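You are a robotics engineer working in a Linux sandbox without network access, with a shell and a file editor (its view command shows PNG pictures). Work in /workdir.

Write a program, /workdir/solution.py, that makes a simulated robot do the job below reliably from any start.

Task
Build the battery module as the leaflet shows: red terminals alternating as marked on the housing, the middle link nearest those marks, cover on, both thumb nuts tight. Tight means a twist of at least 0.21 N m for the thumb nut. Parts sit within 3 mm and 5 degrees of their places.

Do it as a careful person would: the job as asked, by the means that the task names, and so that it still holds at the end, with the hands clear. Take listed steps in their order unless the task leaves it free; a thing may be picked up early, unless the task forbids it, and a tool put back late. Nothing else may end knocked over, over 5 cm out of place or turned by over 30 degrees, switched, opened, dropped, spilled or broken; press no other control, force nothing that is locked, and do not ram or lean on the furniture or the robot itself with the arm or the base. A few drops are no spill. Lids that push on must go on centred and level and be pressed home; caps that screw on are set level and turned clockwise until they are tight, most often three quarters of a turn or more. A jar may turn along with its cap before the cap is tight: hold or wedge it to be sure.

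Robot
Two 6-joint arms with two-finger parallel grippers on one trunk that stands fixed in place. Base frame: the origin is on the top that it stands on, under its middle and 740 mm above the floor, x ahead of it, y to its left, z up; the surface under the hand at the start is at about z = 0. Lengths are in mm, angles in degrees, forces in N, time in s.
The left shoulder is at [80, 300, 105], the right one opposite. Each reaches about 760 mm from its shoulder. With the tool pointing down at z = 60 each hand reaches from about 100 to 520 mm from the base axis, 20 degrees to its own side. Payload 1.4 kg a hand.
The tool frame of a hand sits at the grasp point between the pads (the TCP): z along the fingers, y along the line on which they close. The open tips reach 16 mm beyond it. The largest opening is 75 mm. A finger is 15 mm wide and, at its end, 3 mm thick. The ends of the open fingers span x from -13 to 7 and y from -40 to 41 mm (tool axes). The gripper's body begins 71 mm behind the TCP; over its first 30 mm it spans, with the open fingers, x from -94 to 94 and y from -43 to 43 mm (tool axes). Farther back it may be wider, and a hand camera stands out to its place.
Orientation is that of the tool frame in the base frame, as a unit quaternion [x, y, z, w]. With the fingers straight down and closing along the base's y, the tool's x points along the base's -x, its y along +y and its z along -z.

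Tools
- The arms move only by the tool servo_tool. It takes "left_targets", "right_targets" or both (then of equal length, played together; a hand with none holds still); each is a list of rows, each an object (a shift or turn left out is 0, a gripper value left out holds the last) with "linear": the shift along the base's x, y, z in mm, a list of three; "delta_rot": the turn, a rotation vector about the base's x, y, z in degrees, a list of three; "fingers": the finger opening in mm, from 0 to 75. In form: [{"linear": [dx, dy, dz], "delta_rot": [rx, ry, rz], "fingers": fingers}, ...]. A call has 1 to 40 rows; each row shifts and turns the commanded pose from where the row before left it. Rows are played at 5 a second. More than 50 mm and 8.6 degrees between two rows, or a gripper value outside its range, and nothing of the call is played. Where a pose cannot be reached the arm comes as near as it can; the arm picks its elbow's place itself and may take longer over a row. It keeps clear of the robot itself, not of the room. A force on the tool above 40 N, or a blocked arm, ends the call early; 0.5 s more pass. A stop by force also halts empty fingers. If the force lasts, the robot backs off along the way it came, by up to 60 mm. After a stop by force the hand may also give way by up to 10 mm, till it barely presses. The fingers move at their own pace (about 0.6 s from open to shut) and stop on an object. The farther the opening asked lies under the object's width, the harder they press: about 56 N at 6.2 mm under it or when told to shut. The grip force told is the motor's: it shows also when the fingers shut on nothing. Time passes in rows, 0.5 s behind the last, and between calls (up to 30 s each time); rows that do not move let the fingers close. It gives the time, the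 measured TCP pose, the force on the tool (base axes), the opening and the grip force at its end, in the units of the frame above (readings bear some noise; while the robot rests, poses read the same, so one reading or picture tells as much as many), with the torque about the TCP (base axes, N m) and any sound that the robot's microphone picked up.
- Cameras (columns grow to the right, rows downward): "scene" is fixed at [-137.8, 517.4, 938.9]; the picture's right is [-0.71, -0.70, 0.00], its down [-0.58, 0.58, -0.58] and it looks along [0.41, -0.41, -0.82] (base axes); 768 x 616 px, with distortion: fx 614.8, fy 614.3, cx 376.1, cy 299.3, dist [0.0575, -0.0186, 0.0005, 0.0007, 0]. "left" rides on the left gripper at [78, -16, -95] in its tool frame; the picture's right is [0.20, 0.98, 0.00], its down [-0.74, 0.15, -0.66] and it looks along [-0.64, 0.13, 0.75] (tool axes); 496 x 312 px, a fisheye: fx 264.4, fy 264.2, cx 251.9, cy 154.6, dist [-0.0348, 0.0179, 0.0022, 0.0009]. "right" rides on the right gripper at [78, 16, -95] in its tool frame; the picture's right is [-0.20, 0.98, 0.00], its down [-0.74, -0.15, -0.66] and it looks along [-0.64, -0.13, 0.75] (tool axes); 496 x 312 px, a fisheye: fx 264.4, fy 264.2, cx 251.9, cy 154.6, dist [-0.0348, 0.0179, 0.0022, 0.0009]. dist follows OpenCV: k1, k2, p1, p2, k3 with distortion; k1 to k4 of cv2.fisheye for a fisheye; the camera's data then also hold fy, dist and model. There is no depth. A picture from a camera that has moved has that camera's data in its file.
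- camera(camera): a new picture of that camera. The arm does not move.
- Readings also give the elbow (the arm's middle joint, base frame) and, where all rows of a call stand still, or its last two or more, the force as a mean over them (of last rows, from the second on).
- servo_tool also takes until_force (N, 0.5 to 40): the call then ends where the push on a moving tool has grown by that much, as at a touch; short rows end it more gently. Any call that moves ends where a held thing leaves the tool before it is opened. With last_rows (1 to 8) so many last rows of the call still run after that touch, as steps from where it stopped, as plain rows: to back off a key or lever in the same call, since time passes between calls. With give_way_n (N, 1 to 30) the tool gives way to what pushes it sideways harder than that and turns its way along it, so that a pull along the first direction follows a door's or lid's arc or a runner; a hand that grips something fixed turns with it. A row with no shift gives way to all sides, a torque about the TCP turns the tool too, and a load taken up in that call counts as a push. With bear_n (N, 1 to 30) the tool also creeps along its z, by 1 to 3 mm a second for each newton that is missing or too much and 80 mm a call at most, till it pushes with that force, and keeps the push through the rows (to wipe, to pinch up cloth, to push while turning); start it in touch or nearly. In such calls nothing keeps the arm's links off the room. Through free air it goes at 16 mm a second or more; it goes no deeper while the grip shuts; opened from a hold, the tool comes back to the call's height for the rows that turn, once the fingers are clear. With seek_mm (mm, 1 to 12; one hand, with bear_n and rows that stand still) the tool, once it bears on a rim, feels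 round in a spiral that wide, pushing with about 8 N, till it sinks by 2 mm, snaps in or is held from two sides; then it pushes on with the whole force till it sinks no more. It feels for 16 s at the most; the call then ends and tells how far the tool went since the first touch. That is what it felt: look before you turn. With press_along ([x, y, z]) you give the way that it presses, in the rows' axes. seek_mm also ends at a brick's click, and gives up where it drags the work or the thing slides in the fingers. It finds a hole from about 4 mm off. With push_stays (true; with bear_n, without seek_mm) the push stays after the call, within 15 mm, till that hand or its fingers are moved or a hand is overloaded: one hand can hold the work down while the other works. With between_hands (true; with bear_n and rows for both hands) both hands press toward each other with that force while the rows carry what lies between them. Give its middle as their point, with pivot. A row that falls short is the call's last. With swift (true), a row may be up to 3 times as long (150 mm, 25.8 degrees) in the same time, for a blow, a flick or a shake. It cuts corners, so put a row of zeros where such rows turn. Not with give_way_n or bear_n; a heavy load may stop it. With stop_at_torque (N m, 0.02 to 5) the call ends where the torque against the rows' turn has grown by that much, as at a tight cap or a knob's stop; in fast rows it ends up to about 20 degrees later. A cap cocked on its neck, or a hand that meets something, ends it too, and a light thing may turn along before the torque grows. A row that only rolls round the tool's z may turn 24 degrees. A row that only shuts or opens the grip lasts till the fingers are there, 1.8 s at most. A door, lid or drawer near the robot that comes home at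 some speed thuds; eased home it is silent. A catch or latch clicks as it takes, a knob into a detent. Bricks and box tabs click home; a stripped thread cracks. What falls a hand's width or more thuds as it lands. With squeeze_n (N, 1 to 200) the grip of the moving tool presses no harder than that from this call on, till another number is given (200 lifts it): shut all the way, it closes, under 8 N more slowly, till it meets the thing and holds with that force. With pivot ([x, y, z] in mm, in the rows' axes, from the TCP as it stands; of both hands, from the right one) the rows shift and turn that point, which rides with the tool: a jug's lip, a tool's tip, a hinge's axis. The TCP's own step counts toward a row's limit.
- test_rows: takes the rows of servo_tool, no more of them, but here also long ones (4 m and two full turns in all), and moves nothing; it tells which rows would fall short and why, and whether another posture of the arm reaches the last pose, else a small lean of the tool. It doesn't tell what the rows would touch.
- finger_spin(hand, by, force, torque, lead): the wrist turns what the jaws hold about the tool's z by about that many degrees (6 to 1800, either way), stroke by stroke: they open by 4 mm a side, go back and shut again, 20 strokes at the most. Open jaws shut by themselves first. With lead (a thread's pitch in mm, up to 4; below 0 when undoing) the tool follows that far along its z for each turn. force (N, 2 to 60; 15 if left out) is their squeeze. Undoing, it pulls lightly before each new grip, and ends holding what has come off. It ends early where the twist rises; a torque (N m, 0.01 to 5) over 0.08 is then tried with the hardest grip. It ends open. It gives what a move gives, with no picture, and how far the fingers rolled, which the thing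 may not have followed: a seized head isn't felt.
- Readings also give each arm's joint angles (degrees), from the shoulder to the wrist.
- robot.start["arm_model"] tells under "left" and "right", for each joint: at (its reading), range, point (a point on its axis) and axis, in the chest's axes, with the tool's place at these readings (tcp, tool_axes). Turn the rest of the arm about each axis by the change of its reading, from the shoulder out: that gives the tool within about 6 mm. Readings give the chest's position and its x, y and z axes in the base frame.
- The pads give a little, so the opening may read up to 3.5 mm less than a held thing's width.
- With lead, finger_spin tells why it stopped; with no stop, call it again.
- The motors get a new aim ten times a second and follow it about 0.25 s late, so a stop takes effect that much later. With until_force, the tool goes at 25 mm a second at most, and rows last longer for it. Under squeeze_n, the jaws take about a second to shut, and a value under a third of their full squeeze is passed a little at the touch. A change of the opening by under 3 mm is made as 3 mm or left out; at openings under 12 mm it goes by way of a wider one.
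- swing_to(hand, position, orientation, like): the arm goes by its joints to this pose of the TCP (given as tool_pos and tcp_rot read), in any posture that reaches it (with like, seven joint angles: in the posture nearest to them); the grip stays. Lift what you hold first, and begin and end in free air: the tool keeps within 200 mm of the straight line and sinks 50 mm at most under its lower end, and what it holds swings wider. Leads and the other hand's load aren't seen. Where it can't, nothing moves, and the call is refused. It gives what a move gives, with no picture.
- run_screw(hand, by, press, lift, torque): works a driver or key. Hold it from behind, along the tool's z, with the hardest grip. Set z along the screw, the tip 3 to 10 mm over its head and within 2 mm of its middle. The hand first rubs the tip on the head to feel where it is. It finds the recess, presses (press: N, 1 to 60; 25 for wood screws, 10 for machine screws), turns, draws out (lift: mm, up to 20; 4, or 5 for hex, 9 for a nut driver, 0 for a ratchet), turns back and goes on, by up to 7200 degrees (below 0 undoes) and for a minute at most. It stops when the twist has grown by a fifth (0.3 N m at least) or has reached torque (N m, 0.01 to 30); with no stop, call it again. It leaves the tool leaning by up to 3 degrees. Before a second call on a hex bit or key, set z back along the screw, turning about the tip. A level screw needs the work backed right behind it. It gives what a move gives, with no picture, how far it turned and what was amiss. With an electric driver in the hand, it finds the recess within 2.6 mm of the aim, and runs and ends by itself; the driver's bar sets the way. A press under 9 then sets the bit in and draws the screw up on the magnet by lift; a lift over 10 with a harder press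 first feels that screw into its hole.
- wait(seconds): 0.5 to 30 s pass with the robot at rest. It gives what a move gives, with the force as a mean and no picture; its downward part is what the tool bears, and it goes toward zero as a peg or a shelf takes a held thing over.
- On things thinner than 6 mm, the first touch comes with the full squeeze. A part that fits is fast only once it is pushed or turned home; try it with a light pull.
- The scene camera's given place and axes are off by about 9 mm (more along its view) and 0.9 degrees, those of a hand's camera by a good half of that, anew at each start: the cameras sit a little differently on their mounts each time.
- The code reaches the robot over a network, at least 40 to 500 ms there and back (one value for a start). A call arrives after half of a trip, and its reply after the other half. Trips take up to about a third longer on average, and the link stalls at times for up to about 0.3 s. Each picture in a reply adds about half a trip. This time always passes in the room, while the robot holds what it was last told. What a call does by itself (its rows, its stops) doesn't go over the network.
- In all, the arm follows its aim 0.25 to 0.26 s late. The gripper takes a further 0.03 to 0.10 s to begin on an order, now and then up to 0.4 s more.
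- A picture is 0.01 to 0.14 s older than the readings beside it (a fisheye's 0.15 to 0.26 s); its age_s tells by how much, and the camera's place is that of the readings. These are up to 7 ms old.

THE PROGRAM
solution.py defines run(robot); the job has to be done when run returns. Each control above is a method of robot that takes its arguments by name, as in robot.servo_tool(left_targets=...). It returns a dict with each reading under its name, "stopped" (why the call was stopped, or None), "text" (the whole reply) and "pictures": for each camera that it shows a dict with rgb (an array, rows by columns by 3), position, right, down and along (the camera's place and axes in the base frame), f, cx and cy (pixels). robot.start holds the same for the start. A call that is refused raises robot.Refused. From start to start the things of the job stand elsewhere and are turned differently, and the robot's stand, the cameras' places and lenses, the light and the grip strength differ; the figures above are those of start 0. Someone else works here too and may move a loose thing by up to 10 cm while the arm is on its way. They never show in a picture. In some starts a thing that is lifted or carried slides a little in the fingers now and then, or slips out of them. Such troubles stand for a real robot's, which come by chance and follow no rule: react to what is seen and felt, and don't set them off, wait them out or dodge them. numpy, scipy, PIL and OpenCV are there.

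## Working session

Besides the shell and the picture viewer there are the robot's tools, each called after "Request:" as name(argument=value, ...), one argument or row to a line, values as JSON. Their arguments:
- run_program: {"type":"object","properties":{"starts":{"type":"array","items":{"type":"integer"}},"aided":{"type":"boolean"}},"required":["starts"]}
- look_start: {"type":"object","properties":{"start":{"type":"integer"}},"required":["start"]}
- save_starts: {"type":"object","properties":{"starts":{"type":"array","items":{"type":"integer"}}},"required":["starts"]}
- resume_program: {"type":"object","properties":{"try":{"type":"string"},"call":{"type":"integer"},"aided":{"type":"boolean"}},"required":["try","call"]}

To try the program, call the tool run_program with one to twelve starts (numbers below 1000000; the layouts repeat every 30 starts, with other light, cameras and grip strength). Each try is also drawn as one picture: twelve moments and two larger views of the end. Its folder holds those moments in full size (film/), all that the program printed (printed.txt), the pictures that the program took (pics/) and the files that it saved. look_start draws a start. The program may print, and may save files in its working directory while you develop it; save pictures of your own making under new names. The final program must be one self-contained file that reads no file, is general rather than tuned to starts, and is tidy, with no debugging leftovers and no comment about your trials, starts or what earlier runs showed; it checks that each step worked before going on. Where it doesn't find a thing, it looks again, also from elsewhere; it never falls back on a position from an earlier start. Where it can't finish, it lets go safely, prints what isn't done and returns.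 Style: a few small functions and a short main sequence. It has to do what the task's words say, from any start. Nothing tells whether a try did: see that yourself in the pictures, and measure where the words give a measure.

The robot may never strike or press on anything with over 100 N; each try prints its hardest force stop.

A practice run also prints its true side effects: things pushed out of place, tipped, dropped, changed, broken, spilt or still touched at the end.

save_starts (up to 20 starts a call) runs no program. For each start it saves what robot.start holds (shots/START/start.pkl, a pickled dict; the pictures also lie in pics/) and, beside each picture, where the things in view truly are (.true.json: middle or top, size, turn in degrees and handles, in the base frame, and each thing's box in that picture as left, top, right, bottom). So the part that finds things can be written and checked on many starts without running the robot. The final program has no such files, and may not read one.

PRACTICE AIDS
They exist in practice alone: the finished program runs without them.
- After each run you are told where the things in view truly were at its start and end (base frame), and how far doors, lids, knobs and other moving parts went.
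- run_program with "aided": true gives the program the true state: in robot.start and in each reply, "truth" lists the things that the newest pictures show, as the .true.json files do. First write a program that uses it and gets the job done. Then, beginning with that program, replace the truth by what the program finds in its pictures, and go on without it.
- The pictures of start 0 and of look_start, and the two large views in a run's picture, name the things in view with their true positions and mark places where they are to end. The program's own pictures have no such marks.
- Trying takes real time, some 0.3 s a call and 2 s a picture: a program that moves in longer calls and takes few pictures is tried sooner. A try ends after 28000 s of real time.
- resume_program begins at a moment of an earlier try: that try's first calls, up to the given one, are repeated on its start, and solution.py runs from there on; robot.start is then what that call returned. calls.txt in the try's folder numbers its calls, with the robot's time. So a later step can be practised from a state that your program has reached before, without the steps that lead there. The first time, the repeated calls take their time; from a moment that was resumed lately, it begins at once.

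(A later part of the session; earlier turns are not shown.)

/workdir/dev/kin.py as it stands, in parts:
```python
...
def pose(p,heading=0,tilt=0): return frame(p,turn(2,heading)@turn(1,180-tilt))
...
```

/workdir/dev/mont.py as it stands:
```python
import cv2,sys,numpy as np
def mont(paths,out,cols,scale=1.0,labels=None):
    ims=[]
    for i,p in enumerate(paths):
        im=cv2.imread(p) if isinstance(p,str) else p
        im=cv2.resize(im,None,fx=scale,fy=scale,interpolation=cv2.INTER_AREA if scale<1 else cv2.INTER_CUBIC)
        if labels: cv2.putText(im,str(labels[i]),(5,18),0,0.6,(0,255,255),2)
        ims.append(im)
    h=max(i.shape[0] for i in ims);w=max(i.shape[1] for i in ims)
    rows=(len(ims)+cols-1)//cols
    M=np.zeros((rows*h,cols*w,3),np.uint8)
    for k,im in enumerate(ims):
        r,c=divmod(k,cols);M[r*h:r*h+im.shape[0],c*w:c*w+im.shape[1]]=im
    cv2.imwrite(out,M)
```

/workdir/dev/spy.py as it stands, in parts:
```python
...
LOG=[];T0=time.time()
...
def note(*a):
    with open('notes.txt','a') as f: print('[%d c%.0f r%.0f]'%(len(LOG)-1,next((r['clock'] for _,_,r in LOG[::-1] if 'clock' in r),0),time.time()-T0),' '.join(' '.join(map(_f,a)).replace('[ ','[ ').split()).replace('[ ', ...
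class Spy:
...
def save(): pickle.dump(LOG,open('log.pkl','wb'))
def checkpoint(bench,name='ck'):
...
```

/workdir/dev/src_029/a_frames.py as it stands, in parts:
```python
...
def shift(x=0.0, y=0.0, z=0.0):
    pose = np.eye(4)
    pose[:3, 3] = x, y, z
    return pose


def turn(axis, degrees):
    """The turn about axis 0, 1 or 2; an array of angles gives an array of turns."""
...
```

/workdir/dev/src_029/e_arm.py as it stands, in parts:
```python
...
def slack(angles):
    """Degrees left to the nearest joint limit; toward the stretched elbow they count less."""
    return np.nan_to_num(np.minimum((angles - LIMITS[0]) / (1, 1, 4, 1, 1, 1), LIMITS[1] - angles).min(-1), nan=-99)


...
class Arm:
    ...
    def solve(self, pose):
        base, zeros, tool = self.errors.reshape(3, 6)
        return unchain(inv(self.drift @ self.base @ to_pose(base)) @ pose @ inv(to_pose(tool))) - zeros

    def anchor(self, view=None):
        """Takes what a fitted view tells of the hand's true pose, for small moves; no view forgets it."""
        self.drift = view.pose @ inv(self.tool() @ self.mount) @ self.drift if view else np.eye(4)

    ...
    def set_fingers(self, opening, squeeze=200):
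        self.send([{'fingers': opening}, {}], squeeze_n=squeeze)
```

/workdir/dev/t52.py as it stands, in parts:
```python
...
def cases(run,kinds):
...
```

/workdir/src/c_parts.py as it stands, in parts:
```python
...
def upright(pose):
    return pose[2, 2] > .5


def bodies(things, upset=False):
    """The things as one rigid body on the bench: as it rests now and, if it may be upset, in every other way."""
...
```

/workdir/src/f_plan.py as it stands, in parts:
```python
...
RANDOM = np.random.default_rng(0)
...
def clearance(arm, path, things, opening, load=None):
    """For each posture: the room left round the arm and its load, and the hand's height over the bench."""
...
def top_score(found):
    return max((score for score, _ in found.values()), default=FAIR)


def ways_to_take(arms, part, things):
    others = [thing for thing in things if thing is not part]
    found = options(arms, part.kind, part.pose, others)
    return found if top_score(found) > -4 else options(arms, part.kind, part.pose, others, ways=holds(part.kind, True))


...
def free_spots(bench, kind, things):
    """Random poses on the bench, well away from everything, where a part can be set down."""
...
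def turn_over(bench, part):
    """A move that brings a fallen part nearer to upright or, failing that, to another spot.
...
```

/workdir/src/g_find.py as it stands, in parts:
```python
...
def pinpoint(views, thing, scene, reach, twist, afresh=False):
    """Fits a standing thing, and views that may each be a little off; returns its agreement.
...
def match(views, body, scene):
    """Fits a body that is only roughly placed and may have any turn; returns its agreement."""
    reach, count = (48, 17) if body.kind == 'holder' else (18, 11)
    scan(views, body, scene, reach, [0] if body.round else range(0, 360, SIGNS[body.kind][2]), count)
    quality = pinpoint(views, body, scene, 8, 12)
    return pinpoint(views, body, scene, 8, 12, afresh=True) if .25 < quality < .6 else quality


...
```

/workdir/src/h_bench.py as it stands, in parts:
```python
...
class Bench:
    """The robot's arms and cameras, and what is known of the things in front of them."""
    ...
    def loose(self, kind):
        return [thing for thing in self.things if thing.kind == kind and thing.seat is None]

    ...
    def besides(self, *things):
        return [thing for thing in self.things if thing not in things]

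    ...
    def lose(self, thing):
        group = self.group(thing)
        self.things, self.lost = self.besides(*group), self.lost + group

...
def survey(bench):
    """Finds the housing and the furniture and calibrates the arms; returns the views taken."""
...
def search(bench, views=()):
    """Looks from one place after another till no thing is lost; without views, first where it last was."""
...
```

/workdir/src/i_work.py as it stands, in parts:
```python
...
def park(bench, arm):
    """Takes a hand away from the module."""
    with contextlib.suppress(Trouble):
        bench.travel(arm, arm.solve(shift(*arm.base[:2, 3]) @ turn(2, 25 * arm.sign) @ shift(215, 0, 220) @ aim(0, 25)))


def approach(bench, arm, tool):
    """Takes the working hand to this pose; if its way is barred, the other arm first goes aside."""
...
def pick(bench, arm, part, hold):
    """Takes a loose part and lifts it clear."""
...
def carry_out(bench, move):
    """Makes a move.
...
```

```bash
cd /workdir; cat src/i_work.py; cat dev/spy.py dev/x4.py dev/build.py
```

```text
# ---------------------------------------------------------------- handling parts

# How freely each part sits in the module, and in the holder.
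PLAY = {'housing': np.zeros(6), 'separator': np.array([.5, 1, 0, .7, 1.5, .7]), 'cell': np.array([.7, .9, 0, .3, .3, 1]),
        'link': np.array([1, 1, 0, 0, 0, 2]), 'cover': np.array([1.2, 1.2, 0, 0, 0, .6]), 'nut': np.array([.3, .3, 1, 0, 0, 0])}


def park(bench, arm):
    """Takes a hand away from the module."""
    with contextlib.suppress(Trouble):
        bench.travel(arm, arm.solve(shift(*arm.base[:2, 3]) @ turn(2, 25 * arm.sign) @ shift(215, 0, 220) @ aim(0, 25)))


def approach(bench, arm, tool):
    """Takes the working hand to this pose; if its way is barred, the other arm first goes aside."""
    arm.anchor()
    try:
        bench.travel(arm, arm.solve(tool))
    except Barred:
        park(bench, arm.other)
        bench.travel(arm, arm.solve(tool))


def locate(bench, arm, part, reach, enough, afresh=False):
    """Looks at a loose part from close by and anchors the hand to it. After a mishap it may lie in any way."""
    checkpoint(bench, 'loc')
    first, group = bench.look(arm), bench.group(part)
    others, found = bench.besides(*group), []
    for body in bodies(group, afresh and part.mishaps):
        view = copy.copy(first)
        quality = match([view], body, others) - .05 if found else pinpoint([view], body, others, reach, 1.2, afresh)
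        found.append((quality, view, body))
    quality, view, body = max(found, key=lambda each: each[0])
    note('locate', part.kind, quality, inv(group[0].pose) @ body.pose @ body.rest, inv(arm.tool() @ arm.mount) @ view.pose, *(q for q, _, _ in found))
    show('loc', [view], [body], others + [body])
    if quality < enough:
        bench.lose(part)
        raise Trouble(f'the {part.kind} is no longer where it was')
    change = apart(group[0].pose, body.pose @ body.rest)
    move_together(group, body.pose @ body.rest)
    if (change > (20, 7)).any():
        raise Moved(f'the {part.kind} stands otherwise than it seemed')
    arm.anchor(view)


def pick(bench, arm, part, hold):
    """Takes a loose part and lifts it clear."""
    if clearance(arm, arm.angles[None], bench.things, hold.opening)[0][0] > 5:
        arm.set_fingers(hold.opening)
    approach(bench, arm, grasp(hold, part.pose) @ shift(z=-hold.back))
    if abs(arm.opening - hold.opening) > 2:
        arm.set_fingers(hold.opening)
    locate(bench, arm, part, 16, .33, afresh=True)
    arm.settle(grasp(hold, part.pose) @ shift(z=-24), 3)
    locate(bench, arm, part, 8, .16)
    arm.settle(grasp(hold, part.pose) @ shift(z=-7), 1.5)
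    arm.settle(grasp(hold, part.pose), 1.6)
    arm.set_fingers(0)
    note('gripped', arm.opening, arm.reply[arm.side + '_grasp_force'], inv(grasp(hold, part.pose)) @ arm.tool())
    if not max(hold.width - 3.8, 1.5) < arm.opening < hold.width + (.8 if hold.width > 50 else 3):
        bench.lose(part)
        raise Trouble(f'the {part.kind} is not square between the fingers')
    arm.load, arm.hold, arm.grip = part, hold, inv(hold.pose)
    arm.follow(arm.line(shift(z=lift(part.kind, hold)) @ arm.tool(), 8))
    arm.anchor()


def measure(bench, arm, part, doubt, plane, reaches):
    """Fits the module and then a part to the views from both hands; returns the part's agreement.

    The part is sought in a plane through the tool or the seat, first close by and then more widely.
    """
    def guess(reach):
        scan(views, part, others, reach, [0], 25, plane)
        results = fit(views, module + [part], others + [part], doubts, (6, 4, 3, 2, 2))
        note('measure', part.kind, agreement(results, part), [tuple(np.round(results[v, t]).astype(int).tolist()) for v in views for t in (part, module[0])])
        return agreement(results, part) - np.max(reach) / 600

    checkpoint(bench, 'mea')
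    views, others = [bench.look(arm), bench.look(arm.other)], bench.besides(part)
    module = [thing for thing in bench.module() if thing is not part]
    for thing in module:
        thing.pose = thing.seat
    doubts = {part: doubt, **{thing: PLAY[thing.kind] for thing in module}, **dict.fromkeys(views, CAMERA_DOUBT)}
    before = views[0].pose
    fit(views, module, others + [part], doubts, (10, 8, 5, 3))
    if arm.load:
        part.pose = views[0].pose @ inv(before) @ part.pose
    worth = best_guess(views + module + [part], guess, reaches)
    show('mea', views, module + [part], others + [part])
    for view in views:
        view.arm.anchor(view)
    return worth


def line_up(bench, arm, goal):
    """Brings the held part near the goal and corrects till the cameras show it there; False if they miss it.

    Between the flat fingers a part may slide, but it can only turn about the line on which they close.
    """
    part, pinched = arm.load, inv(arm.hold.pose)
    closing = abs(arm.hold.pose[:3, 1])
    for attempt in range(4):
        arm.settle(goal @ inv(arm.grip), 1 if attempt else 2.5)
        slide = (arm.grip @ arm.hold.pose @ PINCH - PINCH)[:3, 3] * (1, 0, 1)
        part.pose = arm.tool() @ shift(*slide) @ pinched
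        if measure(bench, arm, part, np.r_[3 - 2.2 * closing, .15 + closing], arm.tool() @ turn(0, 90), (4, 24)) < .27:
            return False
        arm.grip = inv(arm.tool()) @ part.pose
        miss = to_step(inv(goal) @ part.pose)
        note('miss', miss, arm.grip @ arm.hold.pose)
        if norm(miss[:2]) < 3 and norm(miss[3:]) < 2:
            break
    return True


def hover(bench, arm, goal):
    if not line_up(bench, arm, goal):
        raise Trouble(f'the {arm.load.kind} does not show in the hand')


def lower(arm, place, height):
    """Takes the held part toward that height over a place; returns the height at which it stays."""
    arm.follow(arm.line(shift(z=height) @ place @ inv(arm.grip), 4), shake=8, touching=True)
    note('lowered', height, inv(place) @ arm.load.pose, arm.force)
    return arm.load.pose[2, 3] - place[2, 3]


def over_terminals(bench, seat):
    """A link's seat, moved to where the cells under it were last seen within their pockets."""
    ends = []
    for end in carry(seat, [(-PITCH / 2, 0, 0), (PITCH / 2, 0, 0)]):
        cell = min((thing for thing in bench.module() if thing.kind == 'cell'), key=lambda cell: norm(cell.seat[:3, 3] - end))
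        ends.append(carry(cell.pose @ inv(cell.seat), end)[0])
    x, y, _ = ends[1] - ends[0]
    return shift(*np.mean(ends, axis=0)) @ turn(2, np.degrees(np.arctan2(y, x)))


def rub(arm, place, height, radii):
    """Like lower, but slides the part twice round the place, in a spiral from one radius to another."""
    circling = turn(2, np.arange(0, 721, 45))[:, :2, 0] * np.linspace(*radii, 17)[:, None]
    arm.follow(arm.solve(np.array([shift(x, y, height) @ place @ inv(arm.grip) for x, y in circling])), touching=True)
    note('rubbed', height, inv(place) @ arm.load.pose, arm.force)
    return arm.load.pose[2, 3] - place[2, 3]


def feel(bench, arm, seat):
    """Taps the held part down at spots round its seat and rubs it about; yields the spots at which it enters.

    The spots spread along the line of sight, where the part's place is least sure.
    """
    part, height = arm.load, STAGES[arm.load.kind][-1]
    for tap in range(8):
        if tap % 2 == 0:
            hover(bench, arm, shift(z=height) @ seat)
            middle = over_terminals(bench, seat) if part.kind == 'link' else seat
        x, y, _ = carry(turn(2, 137.5 * tap), (np.sqrt(tap), 0, 0))[0]
        spot = shift(*carry(turn(2, yaw(arm.tool() @ turn(2, 90)) + 90), (1.5 * x, .7 * y, 0))[0]) @ middle
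        arm.settle(shift(z=height - 3) @ spot @ inv(arm.grip), 1 if tap else .7)
        note('tap', tap, inv(seat) @ arm.load.pose, inv(seat) @ middle)
        reached = lower(arm, spot, height - 20)
        for radii in itertools.pairwise((1.5, 2.5, 3.5, 4.5, 5.5)):
            if reached > ENTERED[part.kind]:
                reached = rub(arm, spot, height - 15, radii)
        aside = (part.pose - spot)[:2, 3]
        if reached <= ENTERED[part.kind] and norm(aside) < 5.5:
            yield shift(*aside) @ spot
    raise Trouble(f'the {part.kind} does not go into its place')


def stroke(arm, place, first, last, touching=True, **options):
    """Turns the hand from one clockwise angle to another about the axis of a nut at this place."""
    angles = np.linspace(first, last, int(abs(last - first) / 7.2) + 2)
    arm.follow(arm.solve(place @ turn(2, -angles) @ inv(arm.grip)), touching=touching, **options)


def start_thread(bench, arm, seat):
    """Sets the held nut on its stud and turns it till it resists a light pull; returns its place."""
    for spot in feel(bench, arm, seat):
        height = arm.load.pose[2, 3] - spot[2, 3]
        with contextlib.suppress(Trouble):
            stroke(arm, shift(z=height - 3) @ spot, 0, STROKE)
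        turned, free = spot @ turn(2, yaw(inv(spot) @ arm.load.pose)), False
        with contextlib.suppress(Trouble):
            free = lower(arm, turned, height + 11) > height + 5
            lower(arm, turned, height + 11 * free)
        if not free:
            return shift(z=height) @ spot


def run_down(arm, place, drag, wary):
    """One stroke with a light grip; returns the twist that it took, or None if the nut resists."""
    arm.set_fingers(0, 20)
    for first, last in itertools.pairwise(np.linspace(0, STROKE, 4 if wary else 2)):
        try:
            stroke(arm, place, first, last, stop_at_torque=.13 if wary else .4)
        except Trouble as e:
            note('stop', e)
            return None
        note('part', inv(place) @ arm.load.pose, arm.twist, arm.opening)
        if arm.twist > drag + .14 or apart(place, arm.load.pose)[0] > 7:
            return None
    return arm.twist


def turn_home(arm, place, drag):
    """One stroke with a hard grip, in small steps; returns the torque if the nut has become tight."""
    arm.set_fingers(0)
    torques = [0]
    for angle in range(0, STROKE - 2, 3):
        stroke(arm, place, angle, angle + 3)
        torques.append(arm.twist - drag)
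        note('step', angle, inv(place) @ arm.load.pose, arm.twist, arm.opening)
        if torques[-1] > TIGHT and torques[-2] > TIGHT / 2:
            return torques[-1]
    return None


def tighten(arm, hold, start):
    """Runs the nut down, stroke by stroke, and turns it tight; returns whether it got tight."""
    twists = [.1]
    for count in range(1, 45):
        place = shift(z=-min(count * STROKE / 360 * THREAD, 6)) @ start
        with contextlib.suppress(Trouble):
            arm.set_fingers(hold.width + 14)
            stroke(arm, place, -yaw(inv(place) @ arm.load.pose), 0, shake=6, touching=False)
            if apart(place, arm.load.pose)[0] > 3:
                arm.settle(place @ inv(arm.grip), 2)
            note('back', inv(place) @ arm.load.pose)
            if twists[-1] is not None:
                twists.append(run_down(arm, place, np.median(twists), wary=count > 14))
                note('stroke', count, inv(place) @ arm.load.pose, arm.twist, arm.opening)
            else:
                twists.pop()
                if torque := turn_home(arm, place, np.median(twists)):
                    print(f'Nut tightened with {torque:.2f} N m')
                    return True
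        if arm.opening < 5:
            break
    return False


def let_go(arm, hold):
    """Opens the hand a little and draws it back along its fingers or, failing that, upward."""
    arm.load = None
    arm.set_fingers(hold.width + 10)
    for goal in arm.tool() @ shift(z=-hold.back), shift(z=hold.back) @ arm.tool():
        with contextlib.suppress(Trouble):
            return arm.follow(arm.line(goal, 8))


def check_seat(bench, arm, part, seat):
    """Looks whether a part that has left the hand sits in its seat; returns whether it is seen there at all."""
    for watcher in None, arm.other, arm:
        if watcher:
            with contextlib.suppress(Trouble):
                bench.face(watcher, carry(seat, part.model.skin), 130 + part.model.radius)
        part.pose = seat
        seen = measure(bench, arm, part, np.array([2, 2, 3, 2, 2, 2]), seat @ turn(0, 90), [(0, 4), (0, 40)]) > .3
        note('placed', seen, inv(seat) @ part.pose)
        if seen and (apart(seat, part.pose) < (3, 4)).all():
            part.seat = seat
            break
    return seen


def insert(bench, arm, hold, seat):
    """Puts the held part into its seat in the module."""
    part = arm.load
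    approach(bench, arm, shift(z=STAGES[part.kind][0] + SPARE) @ seat @ inv(arm.grip))
    watch(bench, arm, part, hold, seat)
    for above in STAGES[part.kind][:-1]:
        hover(bench, arm, shift(z=above) @ seat)
    if part.kind == 'nut':
        tight = tighten(arm, hold, start_thread(bench, arm, seat))
    else:
        tight = False
        lower(arm, next(feel(bench, arm, seat)), hold.drop or -3)
    let_go(arm, hold)
    if not check_seat(bench, arm, part, seat) and not tight:
        bench.lose(part)
        raise Trouble(f'the {part.kind} does not show in its place')
    if part.kind == 'nut' and (part.seat is None or not tight):
        part.seat = seat
        bench.faults.append('a nut is not tight on the cover')


def set_down(bench, arm, hold, spot):
    """Puts the held part on the bench; after a mishap it has to be looked for there."""
    part = arm.load
    approach(bench, arm, shift(z=35) @ spot @ inv(arm.grip))
    watch(bench, arm, part, hold, spot)
    line_up(bench, arm, shift(z=22) @ spot)
    lower(arm, spot, -3)
    let_go(arm, hold)
    part.pose = spot
    if part.mishaps:
        bench.lose(part)


def watch(bench, arm, part, hold, goal, take=None):
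    """Sends the other arm to where it sees the part arrive at the goal and is out of the way.

    With the hold to take it, the part is still to be fetched.
    """
    lined_up = shift(z=STAGES[part.kind][-1]) @ goal
    plan = [*arm.solve(stops(part.kind, hold, goal, in_module(goal))), arm.solve(lined_up @ hold.pose)]
    if take:
        first = arm.solve(stops(part.kind, take, part.pose))
        plan = [first[2], *np.linspace(first[0], plan[0], 6)[:-1], *plan]
    own = carry(lined_up, part.model.skin)
    around = np.vstack([carry(thing.pose, thing.model.skin) for thing in bench.module()])
    around = around[np.argsort(norm(around - own.mean(0), axis=1))[:len(around) // 2]] if in_module(goal) else own
    points = np.vstack([each[RANDOM.choice(len(each), 80)] for each in (own, around)])
    bench.face(arm.other, points, 130 + part.model.radius, plan)


def withdraw(bench, arm):
    """Takes the hand out of a tight place, a load upward and empty fingers backward; False if it sticks."""
    for _ in range(6):
        if clearance(arm, arm.angles[None], bench.besides(arm.load), arm.opening, arm.load)[0][0] > 12:
            break
        start = arm.tool()
        for goal in [shift(z=20) @ start, start @ shift(z=-20)][::1 if arm.load else -1]:
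            with contextlib.suppress(Trouble):
                arm.follow(arm.line(goal, 8), touching=True)
                if apart(start, arm.tool())[0] < 6:
                    return False
                break
    return True


def back_off(bench, arm, hold):
    """Frees a hand after a step that went wrong: it lifts what it still holds, or opens and draws back."""
    park(bench, arm.other)
    with contextlib.suppress(Trouble):
        arm.send([{}])
    if not (arm.load and max(hold.width - 6, 1.5) < arm.opening < hold.width + 5 and withdraw(bench, arm)):
        arm.load = None
        arm.set_fingers(min(arm.opening + 12, 75))
        withdraw(bench, arm)
    with contextlib.suppress(Trouble):
        arm.follow([arm.angles] * 2, shake=8)


def account_for(bench, move):
    """Settles what has become of a part that left the hand too soon: it is at its seat, or it is lost."""
    near = in_module(move.goal) and norm((move.part.pose - move.goal)[:2, 3]) < 20 and move.part.kind != 'nut'
    if not (near and check_seat(bench, move.arm, move.part, move.goal)):
        bench.lose(move.part)


def carry_out(bench, move):
    """Makes a move.

    A part that is still in the hand after a mishap is offered again, then put aside, at last lowered where it is.
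    """
    arm, part = move.arm, move.part
    note('MOVE', move.part.kind, move.arm.side, move.take.key, move.take.back, move.take.skew, move.take.lean, move.leave.drop, move.score, move.part.pose, move.goal)
    for attempt in range(6):
        try:
            if attempt == 0:
                watch(bench, arm, part, move.leave, move.goal, move.take)
                pick(bench, arm, part, move.take)
            if attempt > (3 if part.kind == 'separator' else 1):
                move = put_aside(bench, move)
            return (insert if in_module(move.goal) else set_down)(bench, arm, move.leave, move.goal)
        except Trouble as trouble:
            print(f'Mishap: {trouble}')
            note('MISHAP', trouble)
            part.mishaps.append((arm, move.take.key, 1 if isinstance(trouble, Moved) else 4))
            checkpoint(bench, 'mis')
            carried = arm.load
            back_off(bench, arm, move.take)
            if not arm.load:
                return account_for(bench, move) if carried else None
    with contextlib.suppress(Trouble):
        arm.follow(arm.line(shift(z=-part.pose[2, 3]) @ arm.tool(), 4), touching=True, until_force=10)
    let_go(arm, move.take)
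    bench.lose(part)


def make_way(bench, kind):
    """Shifts parts of later steps that would be hard to take once the parts of this kind are in."""
    for later in list(SEATS)[list(SEATS).index(kind) + 1:]:
        for part in bench.loose(later):
            if move := rescue(bench, part):
                carry_out(bench, move)
                search(bench)


def assemble(bench, kind):
    """Brings all parts of a kind into their seats."""
    for _ in range(3 * len(SEATS[kind]) + 12):
        carry_out(bench, next_move(bench, kind, open_seats(bench, kind)))
        search(bench)
        checkpoint(bench)
        if not open_seats(bench, kind):
            return
    raise Trouble(f'not every {kind} gets into its place')


import pickle,time,os
LOG=[];T0=time.time()
np.set_printoptions(precision=2,suppress=True,linewidth=200)
def _f(x):
    if isinstance(x,np.ndarray) and x.shape==(4,4): return str(np.round(to_step(x),1))
    if isinstance(x,tuple): return '('+','.join(map(_f,x))+')'
    if isinstance(x,(float,np.floating)): return '%.2f'%x
    return str(x)
def note(*a):
    with open('notes.txt','a') as f: print('[%d c%.0f r%.0f]'%(len(LOG)-1,next((r['clock'] for _,_,r in LOG[::-1] if 'clock' in r),0),time.time()-T0),' '.join(' '.join(map(_f,a)).replace('[ ','[ ').split()).replace('[ ','[').replace('-0. ','0 ').replace('. ',' '),file=f)
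class Spy:
    def __init__(s,robot): s.r=robot;s.start=robot.start;s.Refused=robot.Refused;LOG.append(('start',{},robot.start))
    def __getattr__(s,name):
        if name.startswith('__') or name=='first': raise AttributeError(name)
        def call(**kw):
            r=getattr(s.r,name)(**kw);LOG.append((name,kw,r));return r
        return call
def save(): pickle.dump(LOG,open('log.pkl','wb'))
def checkpoint(bench,name='ck'):
    R=bench.robot;bench.robot=None
    for a in bench.arms: a.robot=None
    def pack(t): return dict(kind=t.kind,pose=t.pose,seat=t.seat)
    d=dict(start=getattr(R,'first',LOG[0][2]),things=[pack(t) for t in bench.things],lost=[pack(t) for t in bench.lost],overview=bench.overview,area=bench.area,
      arms=[{k:getattr(a,k) for k in('errors','sightings','places','bias','command','mount','angles','opening','reading','drift','grip')}|{'hold':a.hold and tuple(a.hold)}|{'gain':a.lens.gain,'load':bench.things.index(a.load) if a.load else None} for a in bench.arms])
    pickle.dump(d,open('%s%d.pkl'%(name,len(LOG)-1),'wb'))
    if name=='ck': note('checkpoint')
    bench.robot=R
    for a in bench.arms: a.robot=R
def restore(path,robot):
    d=pickle.load(open(path,'rb'));start=robot.start
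    robot.start=pickle.load(open(os.path.dirname(path)+'/log.pkl','rb'))[0][2] if 'start' not in d else d['start']
    b=Bench(robot);first=robot.start;robot.start=start;robot.first=first
    def un(x): t=Thing(x['kind'],x['pose']);t.seat=x.get('seat');t.old=x.get('placed');return t
    b.things=[un(x) for x in d['things']];b.lost=[un(x) for x in d['lost']];b.overview=d['overview'];b.area=d['area'];b.housing=b.things[0]
    b.housing.seat=b.housing.pose
    for t in b.things:
        if t.old:
            s=min((b.housing.pose@s for s in SEATS[t.kind]),key=lambda s:apart(s,t.pose)[0])
            t.seat=t.pose=s@turn(2,180*(apart(s,t.pose)[1]>90))
    for a,x in zip(b.arms,d['arms']):
        for k,v in x.items():
            if k not in('gain','load'): setattr(a,k,v)
        if x.get('hold'): a.hold=Hold(*(x['hold'] if len(x['hold'])==9 else x['hold'][:7]+(0,)+x['hold'][7:]))
        a.load=None if x['load'] is None else b.things[x['load']]
    return b
def draw(view,things,scene=None,k=2,gamma=.7):
    im=cv2.resize((np.clip(view.image[...,::-1],0,1)**gamma*255).astype(np.uint8),None,fx=k,fy=k,interpolation=cv2.INTER_CUBIC)
    for th in things:
        o=Outline(view,th,scene or things)
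        if not len(o.pixels): continue
        g,w=o.gaps(2)
        for u,t,gg,ww in zip(o.pixels,o.tangents,g,w):
            p=(u+.5)*k-.5
            cv2.line(im,tuple(((p-t*k*.7)*16).astype(int)),tuple(((p+t*k*.7)*16).astype(int)),(255,255,0) if ww>.5 and abs(gg)<1 else (255,0,255),1,cv2.LINE_AA,4)
    return im[::-1,::-1].copy() if view.fisheye else im
def show(name,views,things,scene):
    cv2.imwrite('v%03d_%s.jpg'%(len(LOG)-1,name),np.vstack([draw(v,things,scene) for v in views]),[1,92])
_run=run
def run(robot):
    try: _run(Spy(robot))
    finally:
        save();print('real',time.time()-T0)
import glob,sys
def lib(): return ''.join(open(f).read() for f in sorted(glob.glob('/workdir/src/*.py')))
if __name__=='__main__':
    s=lib()
    for f in sys.argv[1:]: s+='\n\n'+open(f).read()
    open('/workdir/solution.py','w').write(s)
```

```bash
cd /workdir/dev; cat off.py; echo ------; cat t50.py; echo ------; cat t52.py; echo ------; cat kin2.py; echo -----; cat x10.py; ls ../runs | tail -30; df -h /workdir | tail -1
```

```text
# offline: restore a checkpoint and feed the logged replies from there
import os,sys,pickle
import build;exec(build.lib());exec(open('/workdir/dev/spy.py').read())
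from mont import mont
os.makedirs('/tmp/rp',exist_ok=True);os.chdir('/tmp/rp')
def note(*a): print(' '.join(' '.join(map(_f,a)).split()).replace('[ ','[').replace('-0. ','0 ').replace('. ',' '))
def checkpoint(*a): pass
_L={}
def at(run,ck):
    d='/workdir/runs/'+run
    if d not in _L: _L.clear();_L[d]=pickle.load(open(d+'/log.pkl','rb'))
    L=_L[d];k0=int(''.join(c for c in ck if c.isdigit()))
    class Rb:
        start=L[0][2];Refused=KeyError;k=k0
        def __getattr__(s,n):
            if n=='first' or n.startswith('__'): raise AttributeError
            def call(**kw):
                s.k+=1;assert L[s.k][0]==n,(s.k,n,L[s.k][0]);return L[s.k][2]
            return call
    LOG[:]=L[:k0+1]
    b=restore(d+'/'+ck+'.pkl',Rb())
    for a in b.arms:
        if a.load: a.load.pose=a.tool()@a.grip
    return b
------
# the survey's search again, on logged views
import off,glob,sys,copy,os
from off import *
off.note=off.show=lambda *a:None
def logged(b,L,upto):
    views=[];arms=b.arms
    keep=[(a.angles,a.opening,a.load) for a in arms]
    for a in arms: a.load=None;a.anchor()
    for n,kw,r in L[:upto+1]:
        if n!='camera':
            for a in arms: a.read(r)
        else:
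            a={'left':arms[0],'right':arms[1]}.get(kw['camera'])
            v=View(r['pictures'][kw['camera']],a);v.postures={e:(e.angles,e.opening) for e in arms};views.append(b.stage(v))
    return views
if __name__=='__main__':
  for run in sys.argv[1:]:
    ck=min([os.path.basename(f)[:-4] for f in glob.glob('/workdir/runs/%s/ck*.pkl'%run)],key=lambda s:int(s[2:]))
    b=at(run,ck);L=off._L['/workdir/runs/'+run];t0=time.time()
    views=logged(b,L,25)
    b.things=b.things[:4];b.lost=Bench(b.robot).lost
    Q={}
    off.note=lambda *a:Q.__setitem__(tuple(a[2][:2,3].round(3)),a[3]) if a[0]=='spot' else None
    recognise(b,views,b.area)
    T=L[0][2]['truth']+[t for l in L[:26] for t in l[2].get('truth',[])]
    h=[t for t in T if 'housing' in t['name']][0];Hh=shift(*h['centre'][:2])@turn(2,h['yaw'])@inv(b.housing.pose)
    out=[]
    for t in b.things[4:]:
        if t.kind=='separator': continue
        p=Hh@t.pose;x=min([x for x in T if x['name'].endswith(t.kind)],key=lambda x:norm(p[:2,3]-x['centre'][:2]))
        per={'cell':360,'nut':1e-6}.get(t.kind,180);ey=(yaw(p)-x['yaw']+per/2)%per-per/2
        out.append('%s %.2f %.0f/%.0f'%(t.kind[:2],Q[tuple(t.pose[:2,3].round(3))],norm(p[:2,3]-x['centre'][:2]),ey))
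    print(run,'|'.join(out),'lost',[t.kind for t in b.lost],'%.0fs'%(time.time()-t0),flush=True)
------
# first close looks again: each guess with its quality and shift
import off,glob,sys,re
from off import *
off.note=off.show=lambda *a:None
def cases(run,kinds):
    for l in open('/workdir/runs/%s/notes.txt'%run):
        m=re.match(r'\[(\d+) .*MOVE (\w+) (\w+)',l)
        if m: side=m[3];first=True
        m=re.match(r'\[(\d+) .*locate (\w+)',l)
        if m:
            f,first=first,False
            if m[2] not in kinds: continue
            k=int(m[1])-1
            b=at(run,'loc%d'%k);arm=b.arms[side=='right'];v=b.look(arm)
            p=min(b.loose(m[2]),key=lambda c:norm(c.pose[:3,3]+(0,0,GRASPS[m[2]][0][0])-(arm.tool()@shift(z=50 if f else 24))[:3,3]))
            yield k,f,b,arm,v,p
if __name__=='__main__':
  for run in sys.argv[1:]:
    for k,f,b,arm,v,p in cases(run,['separator']):
        if not f: continue
        g=b.group(p);body=joined(g);sc=b.besides(*g);s=body.pose;out=[]
        for reach in 0,16:
            body.pose=s;w=copy.copy(v)
            if reach: scan([w],body,sc,reach,[0],reach+1)
            s1=to_step(inv(s)@body.pose)[:2]
            r=fit([w],[body],sc+[body],{body:np.array([16,16,0,0,0,1.2]),w:CAMERA_DOUBT})
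            out.append('%s q%.2f %s cam%.1f n%s'%(s1.round(0),agreement(r,body),to_step(inv(s)@body.pose)[:2].round(0),apart(v.pose,w.pose)[0],r[w,body][1]))
        print(run[-7:],k,' | '.join(out),flush=True)
------
# kinematic stand-in: the whole logic without pictures
import dv
from t16 import *
G=dv.__dict__
def nop(*a,**k): pass
for n in('note','show','checkpoint'): G[n]=nop
ROWS=[0]
def play(s,path,**o):
    s.angles=np.array(path[-1]);ROWS[0]+=len(path);s.force=np.zeros(3)
    if s.load: s.load.pose=s.tool()@s.grip
def send(s,rows,**o):
    f=rows[0].get('fingers')
    if f is not None: s.opening=f or CUR[0].take.width
Arm.play=play;Arm.send=send;CUR=[None]
G['locate']=nop;G['measure']=lambda *a:1
G['tighten']=lambda *a:True;G['start_thread']=lambda b,a,s:lower(a,s,0)
co=carry_out
def carry(b,m):
    CUR[0]=m;OUT.append(('' if m.goal[2,3]>5 else '>')+m.part.kind[:2]+m.arm.side[0].upper());co(b,m)
G['carry_out']=carry
G['print']=lambda *a:(OUT.append('['+' '.join(map(str,a))[8:]+']'),sum(o[0]=='[' for o in OUT)>3 and (_ for _ in ()).throw(KeyboardInterrupt))
for i in map(int,sys.argv[1:]):
    t=mk(i%30);OUT=[];ROWS[0]=0;t0=time.time();G['RANDOM']=R=np.random.default_rng(i)
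    class Rb: start=pickle.load(open(f'../shots/{i%30}/start.pkl','rb'))
    b=Bench(Rb);b.things=t.things;b.housing=t.housing;b.lost=[]
    for a in b.arms:
        a.angles=a.solve(shift(*a.base[:2,3])@shift(195,0,200)@aim(0,15))
        if i>=30: a.errors=R.normal(size=18)*ARM_DOUBT*.5
    for k,s in SEATS.items():
        while len(b.loose(k))<len(s): b.things.append(Thing(k,next(free_spots(b,k,b.things))))
    try:
        for kind in SEATS: make_way(b,kind);assemble(b,kind)
        [park(b,a) for a in b.arms]
    except (Trouble,KeyboardInterrupt) as e: OUT.append('FAIL '+str(e))
    sys.stdout.write('%d %s rows %d %.0fs\n'%(i,' '.join(OUT),ROWS[0],time.time()-t0));sys.stdout.flush()
-----
def H(arm,seat): return inv(seat)@arm.load.pose
def spiral(arm,spot,h,r0,r1,laps=2,shake=0):
    t=np.linspace(0,laps,laps*8+1);r=np.linspace(r0,r1,len(t))
    P=np.array([shift(x,y,h)@spot@inv(arm.grip) for x,y in zip(r*np.cos(t*2*np.pi),r*np.sin(t*2*np.pi))])
    path=arm.solve(P)
    if shake: arm.play(path+np.outer((-1.)**np.arange(len(t)),shake*friction(arm.angles)*(1,1,-1,1,1,1)))
    else: arm.follow(path,touching=True)
def run(robot):
    robot=Spy(robot)
    try:
        bench=restore(CK,robot)
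        arm=next(a for a in bench.arms if a.load);nut=arm.load;nut.pose=arm.tool()@arm.grip
        seat=min(open_seats(bench,'nut'),key=lambda s:apart(s,nut.pose)[0]);seat=seat@turn(2,yaw(inv(seat)@nut.pose))
        res={}
        for rep in range(6):
            hover(bench,arm,shift(z=19)@seat)
            spot=shift(*RANDOM.normal(size=2)*(rep>0),0)@seat
            for s,(h,radii,sh) in enumerate([(6,(1,2.5,4,5.5,7),0),(3,(2,3.5,5,6.5,8),0),(6,(2,3.5,5,6.5,8),1.),(3,(2,4,6,8,10),1.5)]):
                arm.settle(shift(z=16)@spot@inv(arm.grip),1)
                lower(arm,spot,h);tr=[H(arm,seat)[:3,3]]
                for r0,r1 in itertools.pairwise(radii):
                    if tr[-1][2]<8.5: break
                    spiral(arm,spot,h,r0,r1,2,sh);tr.append(H(arm,seat)[:3,3])
                lower(arm,spot,0);tr.append(H(arm,seat)[:3,3])
                note('TRIAL',rep,s,*[t.round(1) for t in tr])
                lower(arm,spot,18)
    except Trouble as e: print('TROUBLE',e);note('TROUBLE',e)
    finally:
        save();print('real',time.time()-T0)
023_start82
023_start96
024_start0
024_start42
025_start69
026_start69
027_start110
027_start112
027_start92
027_start97
027_start98
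027_start99
028_start35
028_start41
028_start47
028_start50
028_start52
028_start53
029_start30
029_start31
029_start33
029_start34
029_start40
029_start43
029_start45
029_start46
029_start48
029_start49
029_start72
029_start74
/dev/vda        252G   15G   68G  18% /
```

```bash
cd /workdir/dev; export OMP_NUM_THREADS=1 OPENBLAS_NUM_THREADS=1; (python3 t50.py 029_start30 029_start31 029_start33 029_start34 029_start40 029_start43 029_start45 029_start46 029_start48 > /tmp/o1.txt 2>&1 &); python3 t50.py 029_start49 029_start72 029_start74 028_start35 028_start41 028_start47 028_start50 028_start52 028_start53 > /tmp/o2.txt 2>&1; sleep 15; cat /tmp/o1.txt /tmp/o2.txt
```

```text
029_start30 ho 0.82 3/-0|ce 0.75 3/-1|ce 0.74 1/-0|ce 0.73 1/0|ce 0.72 4/0|co 0.54 1/-0|li 0.75 2/-1|li 0.70 2/-0|li 0.67 3/-1|nu 0.82 2/0|nu 0.74 2/0 lost [] 14s
029_start31 ho 0.72 5/-0|ce 0.84 2/-1|ce 0.79 3/-0|ce 0.77 3/0|ce 0.71 1/1|co 0.47 1/-1|li 0.73 2/-0|li 0.72 4/-0|li 0.68 2/1|nu 0.82 0/0|nu 0.75 1/0 lost [] 12s
029_start33 ho 0.70 1/-0|ce 0.82 4/0|ce 0.79 2/0|ce 0.74 4/-0|ce 0.71 2/-0|co 0.50 1/-0|li 0.70 2/1|li 0.68 2/-1|li 0.61 2/-1|nu 0.56 3/0|nu 0.51 2/-0 lost [] 14s
029_start34 ho 0.80 1/0|ce 0.82 2/-0|ce 0.81 4/-0|ce 0.77 1/-1|ce 0.77 5/-2|co 0.54 1/0|li 0.70 1/-0|li 0.67 3/-1|li 0.65 1/-1|nu 0.82 1/0|nu 0.73 2/0 lost [] 11s
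029_start40 ho 0.76 3/-0|ce 0.79 1/0|ce 0.74 1/0|ce 0.73 2/1|ce 0.42 23/-93|co 0.53 1/-0|li 0.68 0/-0|li 0.63 3/-0|nu 0.88 1/0|nu 0.82 1/0 lost ['link'] 11s
029_start43 ho 0.68 4/-0|ce 0.81 2/0|ce 0.80 1/-0|ce 0.73 2/0|ce 0.69 3/0|co 0.52 1/-1|li 0.78 3/0|li 0.72 1/-0|li 0.66 1/0|nu 0.84 1/-0|nu 0.63 2/-0 lost [] 14s
029_start45 ho 0.77 2/-0|ce 0.82 1/-1|ce 0.80 4/-1|ce 0.73 2/0|ce 0.65 4/-0|co 0.52 2/-0|li 0.71 2/-0|li 0.71 2/-0|li 0.64 8/-2|nu 0.79 0/0|nu 0.73 2/0 lost [] 11s
029_start46 ho 0.83 2/-1|ce 0.84 1/0|ce 0.80 2/-0|ce 0.75 2/-0|ce 0.71 2/-0|co 0.45 1/-0|li 0.74 2/0|li 0.73 2/-0|li 0.71 1/0|nu 0.83 0/-0|nu 0.75 1/-0 lost [] 15s
029_start48 ho 0.76 4/0|ce 0.82 1/1|ce 0.76 4/0|ce 0.71 1/-1|ce 0.67 3/-1|li 0.69 2/-0|li 0.58 2/0|li 0.58 3/-1|nu 0.78 2/0|nu 0.74 1/0 lost ['cover'] 14s
029_start49 ho 0.80 3/-1|ce 0.80 3/1|ce 0.78 4/1|ce 0.78 1/0|ce 0.66 3/1|co 0.54 1/0|li 0.73 3/0|li 0.67 2/1|li 0.66 2/-0|nu 0.79 2/0|nu 0.70 1/0 lost [] 15s
029_start72 ho 0.85 3/-0|ce 0.81 1/0|ce 0.81 1/0|ce 0.78 1/-0|ce 0.71 2/-0|co 0.61 1/-0|li 0.71 1/0|li 0.70 1/-1|li 0.68 2/-0|nu 0.88 1/0|nu 0.66 1/0 lost [] 14s
029_start74 ho 0.81 2/-0|ce 0.83 2/-0|ce 0.79 2/0|ce 0.75 2/-1|ce 0.73 1/0|co 0.52 0/0|li 0.72 1/0|li 0.71 1/0|li 0.70 2/1|nu 0.84 2/0|nu 0.70 1/0 lost [] 15s
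028_start35 ho 0.79 5/-1|ce 0.82 3/0|ce 0.81 3/-0|ce 0.75 2/-0|ce 0.74 1/-0|co 0.53 2/-0|li 0.69 1/0|li 0.68 1/-1|li 0.64 2/-1|nu 0.89 3/-0|nu 0.83 0/-0 lost [] 16s
028_start41 ho 0.78 2/0|ce 0.82 1/-1|ce 0.74 1/0|ce 0.72 3/-0|ce 0.70 4/0|co 0.57 6/-0|li 0.68 1/-1|li 0.67 1/1|li 0.67 4/-1|nu 0.78 1/-0|nu 0.72 1/-0 lost [] 14s
028_start47 ho 0.81 2/-0|ce 0.78 2/0|ce 0.77 3/-0|ce 0.70 2/-1|co 0.49 1/-0|li 0.69 1/-0|li 0.67 2/-0|li 0.64 1/-1|nu 0.82 0/-0|nu 0.82 2/-0 lost ['cell'] 16s
028_start50 ho 0.74 1/-0|ce 0.77 4/0|ce 0.75 2/1|ce 0.74 0/1|ce 0.71 1/0|co 0.44 2/0|li 0.75 3/-0|li 0.71 5/-0|li 0.67 2/0|nu 0.82 1/0|nu 0.54 1/0 lost [] 14s
028_start52 ho 0.77 0/0|ce 0.81 1/-1|ce 0.79 1/0|ce 0.56 2/1|ce 0.46 66/-90|co 0.56 3/-0|li 0.69 1/-0|li 0.67 9/1|li 0.63 1/0|nu 0.88 2/-0|nu 0.85 1/-0 lost [] 13s
028_start53 ho 0.86 3/-0|ce 0.82 4/1|ce 0.78 5/-1|ce 0.78 5/-1|ce 0.71 4/-0|co 0.51 2/-0|li 0.73 2/0|li 0.71 4/0|li 0.66 2/-1|nu 0.79 0/-0|nu 0.67 2/-0 lost [] 13s
```

```bash
cd /workdir/dev; export OMP_NUM_THREADS=1 OPENBLAS_NUM_THREADS=1; cat > t58.py <<'EOF'
# upright parts, all rests forced: how often does a wrong rest win?
import off,sys
from off import *
from t52 import cases
off.note=off.show=lambda *a:None
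for run in sys.argv[1:]:
    out=[];t0=time.time()
    for k,f,b,arm,v,p in cases(run,['cell','link','nut']):
        if not f: continue
        others=b.besides(p);Q=[]
        for body in bodies([p],True):
            view=copy.copy(v)
            Q.append(match([view],body,others)-.05 if Q else pinpoint([view],body,others,16,1.2,True))
        out.append('%s %.2f/%.2f%s'%(p.kind[:2],Q[0],max(Q[1:]),'!!' if max(Q[1:])>Q[0] else ''))
    print(run[-7:],' '.join(out),'%.0fs'%(time.time()-t0),flush=True)
EOF
(timeout 560 python3 t58.py 029_start30 029_start31 029_start33 029_start34 029_start40 029_start45 029_start46 029_start48 > /tmp/o1.txt 2>&1 &); timeout 560 python3 t58.py 029_start49 029_start72 029_start74 028_start35 028_start41 028_start47 028_start50 028_start52 028_start53 > /tmp/o2.txt 2>&1; sleep 5; cat /tmp/o1.txt /tmp/o2.txt
```

```text
start30 ce 0.63/0.42 ce 0.61/0.27 ce 0.71/0.38 ce 0.67/0.41 ce 0.83/0.22 ce 0.71/0.43 li 0.71/0.41 li 0.67/0.44 li 0.62/0.45 nu 0.71/0.45 nu 0.81/0.55 16s
start31 ce 0.71/0.49 ce 0.71/0.49 ce 0.65/0.44 ce 0.64/0.40 ce 0.75/0.46 li 0.66/0.56 li 0.64/0.56 li 0.75/0.40 nu 0.78/0.53 nu 0.73/0.47 15s
start33 ce 0.72/0.41 ce 0.79/0.43 ce 0.71/0.47 ce 0.69/0.30 ce 0.55/0.45 li 0.69/0.43 li 0.70/0.59 li 0.77/0.47 li 0.72/0.55 nu 0.73/0.44 nu 0.77/0.51 15s
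start34 ce 0.74/0.25 ce 0.69/0.39 ce 0.77/0.20 ce 0.70/0.44 ce 0.81/0.20 ce 0.76/0.38 li 0.72/0.62 li 0.66/0.57 li 0.74/0.49 nu 0.70/0.44 nu 0.74/0.50 14s
start40 ce 0.25/0.27!! ce 0.64/0.39 ce 0.70/0.43 ce 0.71/0.43 ce 0.71/0.45 li 0.67/0.54 li 0.62/0.55 li 0.64/0.44 nu 0.70/0.44 nu 0.77/0.50 15s
start45 ce 0.77/0.39 ce 0.73/0.40 ce 0.66/0.33 ce 0.59/0.51 ce 0.75/0.46 li 0.21/0.17 li 0.63/0.45 li 0.67/0.62 li 0.74/0.48 nu 0.72/0.50 nu 0.72/0.43 nu 0.71/0.44 15s
start46 ce 0.78/0.34 ce 0.67/0.41 ce 0.67/0.28 ce 0.81/0.36 ce 0.58/0.48 li 0.59/0.42 li 0.64/0.47 li 0.59/0.58 nu 0.79/0.51 nu 0.75/0.56 14s
start48 ce 0.59/0.52 ce 0.69/0.44 ce 0.69/0.22 ce 0.71/0.42 li 0.64/0.56 li 0.71/0.43 li 0.62/0.44 nu 0.71/0.46 nu 0.70/0.46 13s
start49 ce 0.65/0.38 ce 0.76/0.31 ce 0.62/0.29 ce 0.65/0.30 ce 0.71/0.41 li 0.61/0.47 li 0.63/0.57 li 0.66/0.53 nu 0.72/0.46 nu 0.77/0.53 14s
start72 ce 0.75/0.50 ce 0.73/0.38 ce 0.69/0.60 ce 0.55/0.58!! li 0.63/0.45 li 0.03/0.04!! li 0.71/0.60 li 0.78/0.45 li 0.73/0.43 nu 0.74/0.45 nu 0.77/0.51 14s
start74 ce 0.77/0.35 ce 0.79/0.41 ce 0.79/0.39 ce 0.75/0.33 ce 0.81/0.22 li 0.05/0.04 li 0.70/0.55 li 0.64/0.56 li 0.83/0.45 nu 0.76/0.46 nu 0.73/0.54 16s
start35 ce 0.68/0.45 ce 0.64/0.42 ce 0.80/0.32 ce 0.72/0.44 ce 0.70/0.39 ce 0.71/0.42 li 0.61/0.40 li 0.66/0.51 li 0.65/0.58 nu 0.75/0.48 nu 0.71/0.46 16s
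start41 ce 0.75/0.43 ce 0.76/0.37 ce 0.70/0.46 ce 0.69/0.43 li 0.64/0.46 li 0.64/0.58 li 0.61/0.50 nu 0.71/0.47 nu 0.79/0.54 13s
start47 ce 0.79/0.44 ce 0.65/0.43 ce 0.62/0.44 ce 0.73/0.42 ce 0.68/0.42 li 0.68/0.57 li 0.70/0.61 li 0.70/0.41 nu 0.74/0.47 nu 0.74/0.46 nu 0.80/0.50 15s
start50 ce 0.73/0.33 ce 0.72/0.45 ce 0.67/0.40 ce 0.74/0.36 ce 0.76/0.31 ce 0.59/0.42 li 0.73/0.44 li 0.65/0.48 li 0.71/0.40 nu 0.74/0.48 nu 0.69/0.45 17s
start52 ce 0.80/0.39 ce 0.73/0.40 ce 0.57/0.28 ce 0.69/0.35 ce 0.02/0.00 ce 0.82/0.35 ce 0.81/0.20 li 0.72/0.62 li 0.78/0.40 li 0.68/0.47 nu 0.74/0.48 nu 0.69/0.45 17s
start53 ce 0.63/0.43 ce 0.65/0.41 ce 0.70/0.46 ce 0.73/0.27 li 0.69/0.42 li 0.66/0.45 li 0.57/0.58!! nu 0.01/-0.03 nu 0.77/0.50 nu 0.77/0.46 12s
```

```bash
cd /workdir/dev; cat > x11.py <<'EOF'
def truth_of(part):
    T=next(r['truth'] for _,_,r in LOG[::-1] if r.get('truth'))
    T=[t for t in T if t['name'].endswith(part.kind)]
    return [(np.round(t['centre']),t.get('yaw'),t.get('tilt')) for t in T]
def drop(bench,part,height,tilt):
    takes=ways_to_take(bench.arms,part,bench.things)
    (arm,key),(score,hold)=max(takes.items(),key=lambda kv:kv[1][0])
    park(bench,arm.other)
    pick(bench,arm,part,hold)
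    for spot in free_spots(bench,'cover',bench.things):
        goal=shift(z=height)@spot@turn(RANDOM.integers(2),tilt)@inv(arm.grip)
        q=arm.solve(goal)
        if slack(q)>6 and clearance(arm,q[None],bench.besides(part)+arm.other.body(),arm.opening,part)[0][0]>25: break
    approach(bench,arm,goal)
    arm.load=None;arm.set_fingers(min(hold.width+24,75))
    part.mishaps.append((arm,hold.key,4));bench.lose(part);note('DROPPED',part.kind,part.pose)
def run(robot):
    robot=Spy(robot)
    try:
        bench=Bench(robot);search(bench,survey(bench));checkpoint(bench)
        for kind,height,tilt in PLAN:
            try:
                parts=[p for p in bench.loose(kind) if upright(p.pose)]
                part=max(parts,key=lambda p:top_score(ways_to_take(bench.arms,p,bench.things))-5*len(p.mishaps))
                drop(bench,part,height,tilt)
                search(bench);checkpoint(bench)
                for n in range(6):
                    note('FOUND',kind,part.pose,part.pose[2,:3],truth_of(part))
                    if upright(part.pose) : break
                    for a in bench.arms: a.anchor()
                    carry_out(bench,turn_over(bench,part));search(bench);checkpoint(bench)
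                print(kind,'upright' if upright(part.pose) else 'FALLEN','after',n,'moves')
            except Trouble as e:
                print('TROUBLE',kind,e);note('TROUBLE',e);bench.lost=[]
                for a in bench.arms: a.load=None;park(bench,a)
    finally:
        save();print('real',time.time()-T0)
PLAN=[('link',100,40),('nut',110,50),('cell',70,30),('separator',60,20),('link',120,60),('nut',130,70)]
EOF
python3 build.py spy.py x11.py
```

```text
(no output)
```

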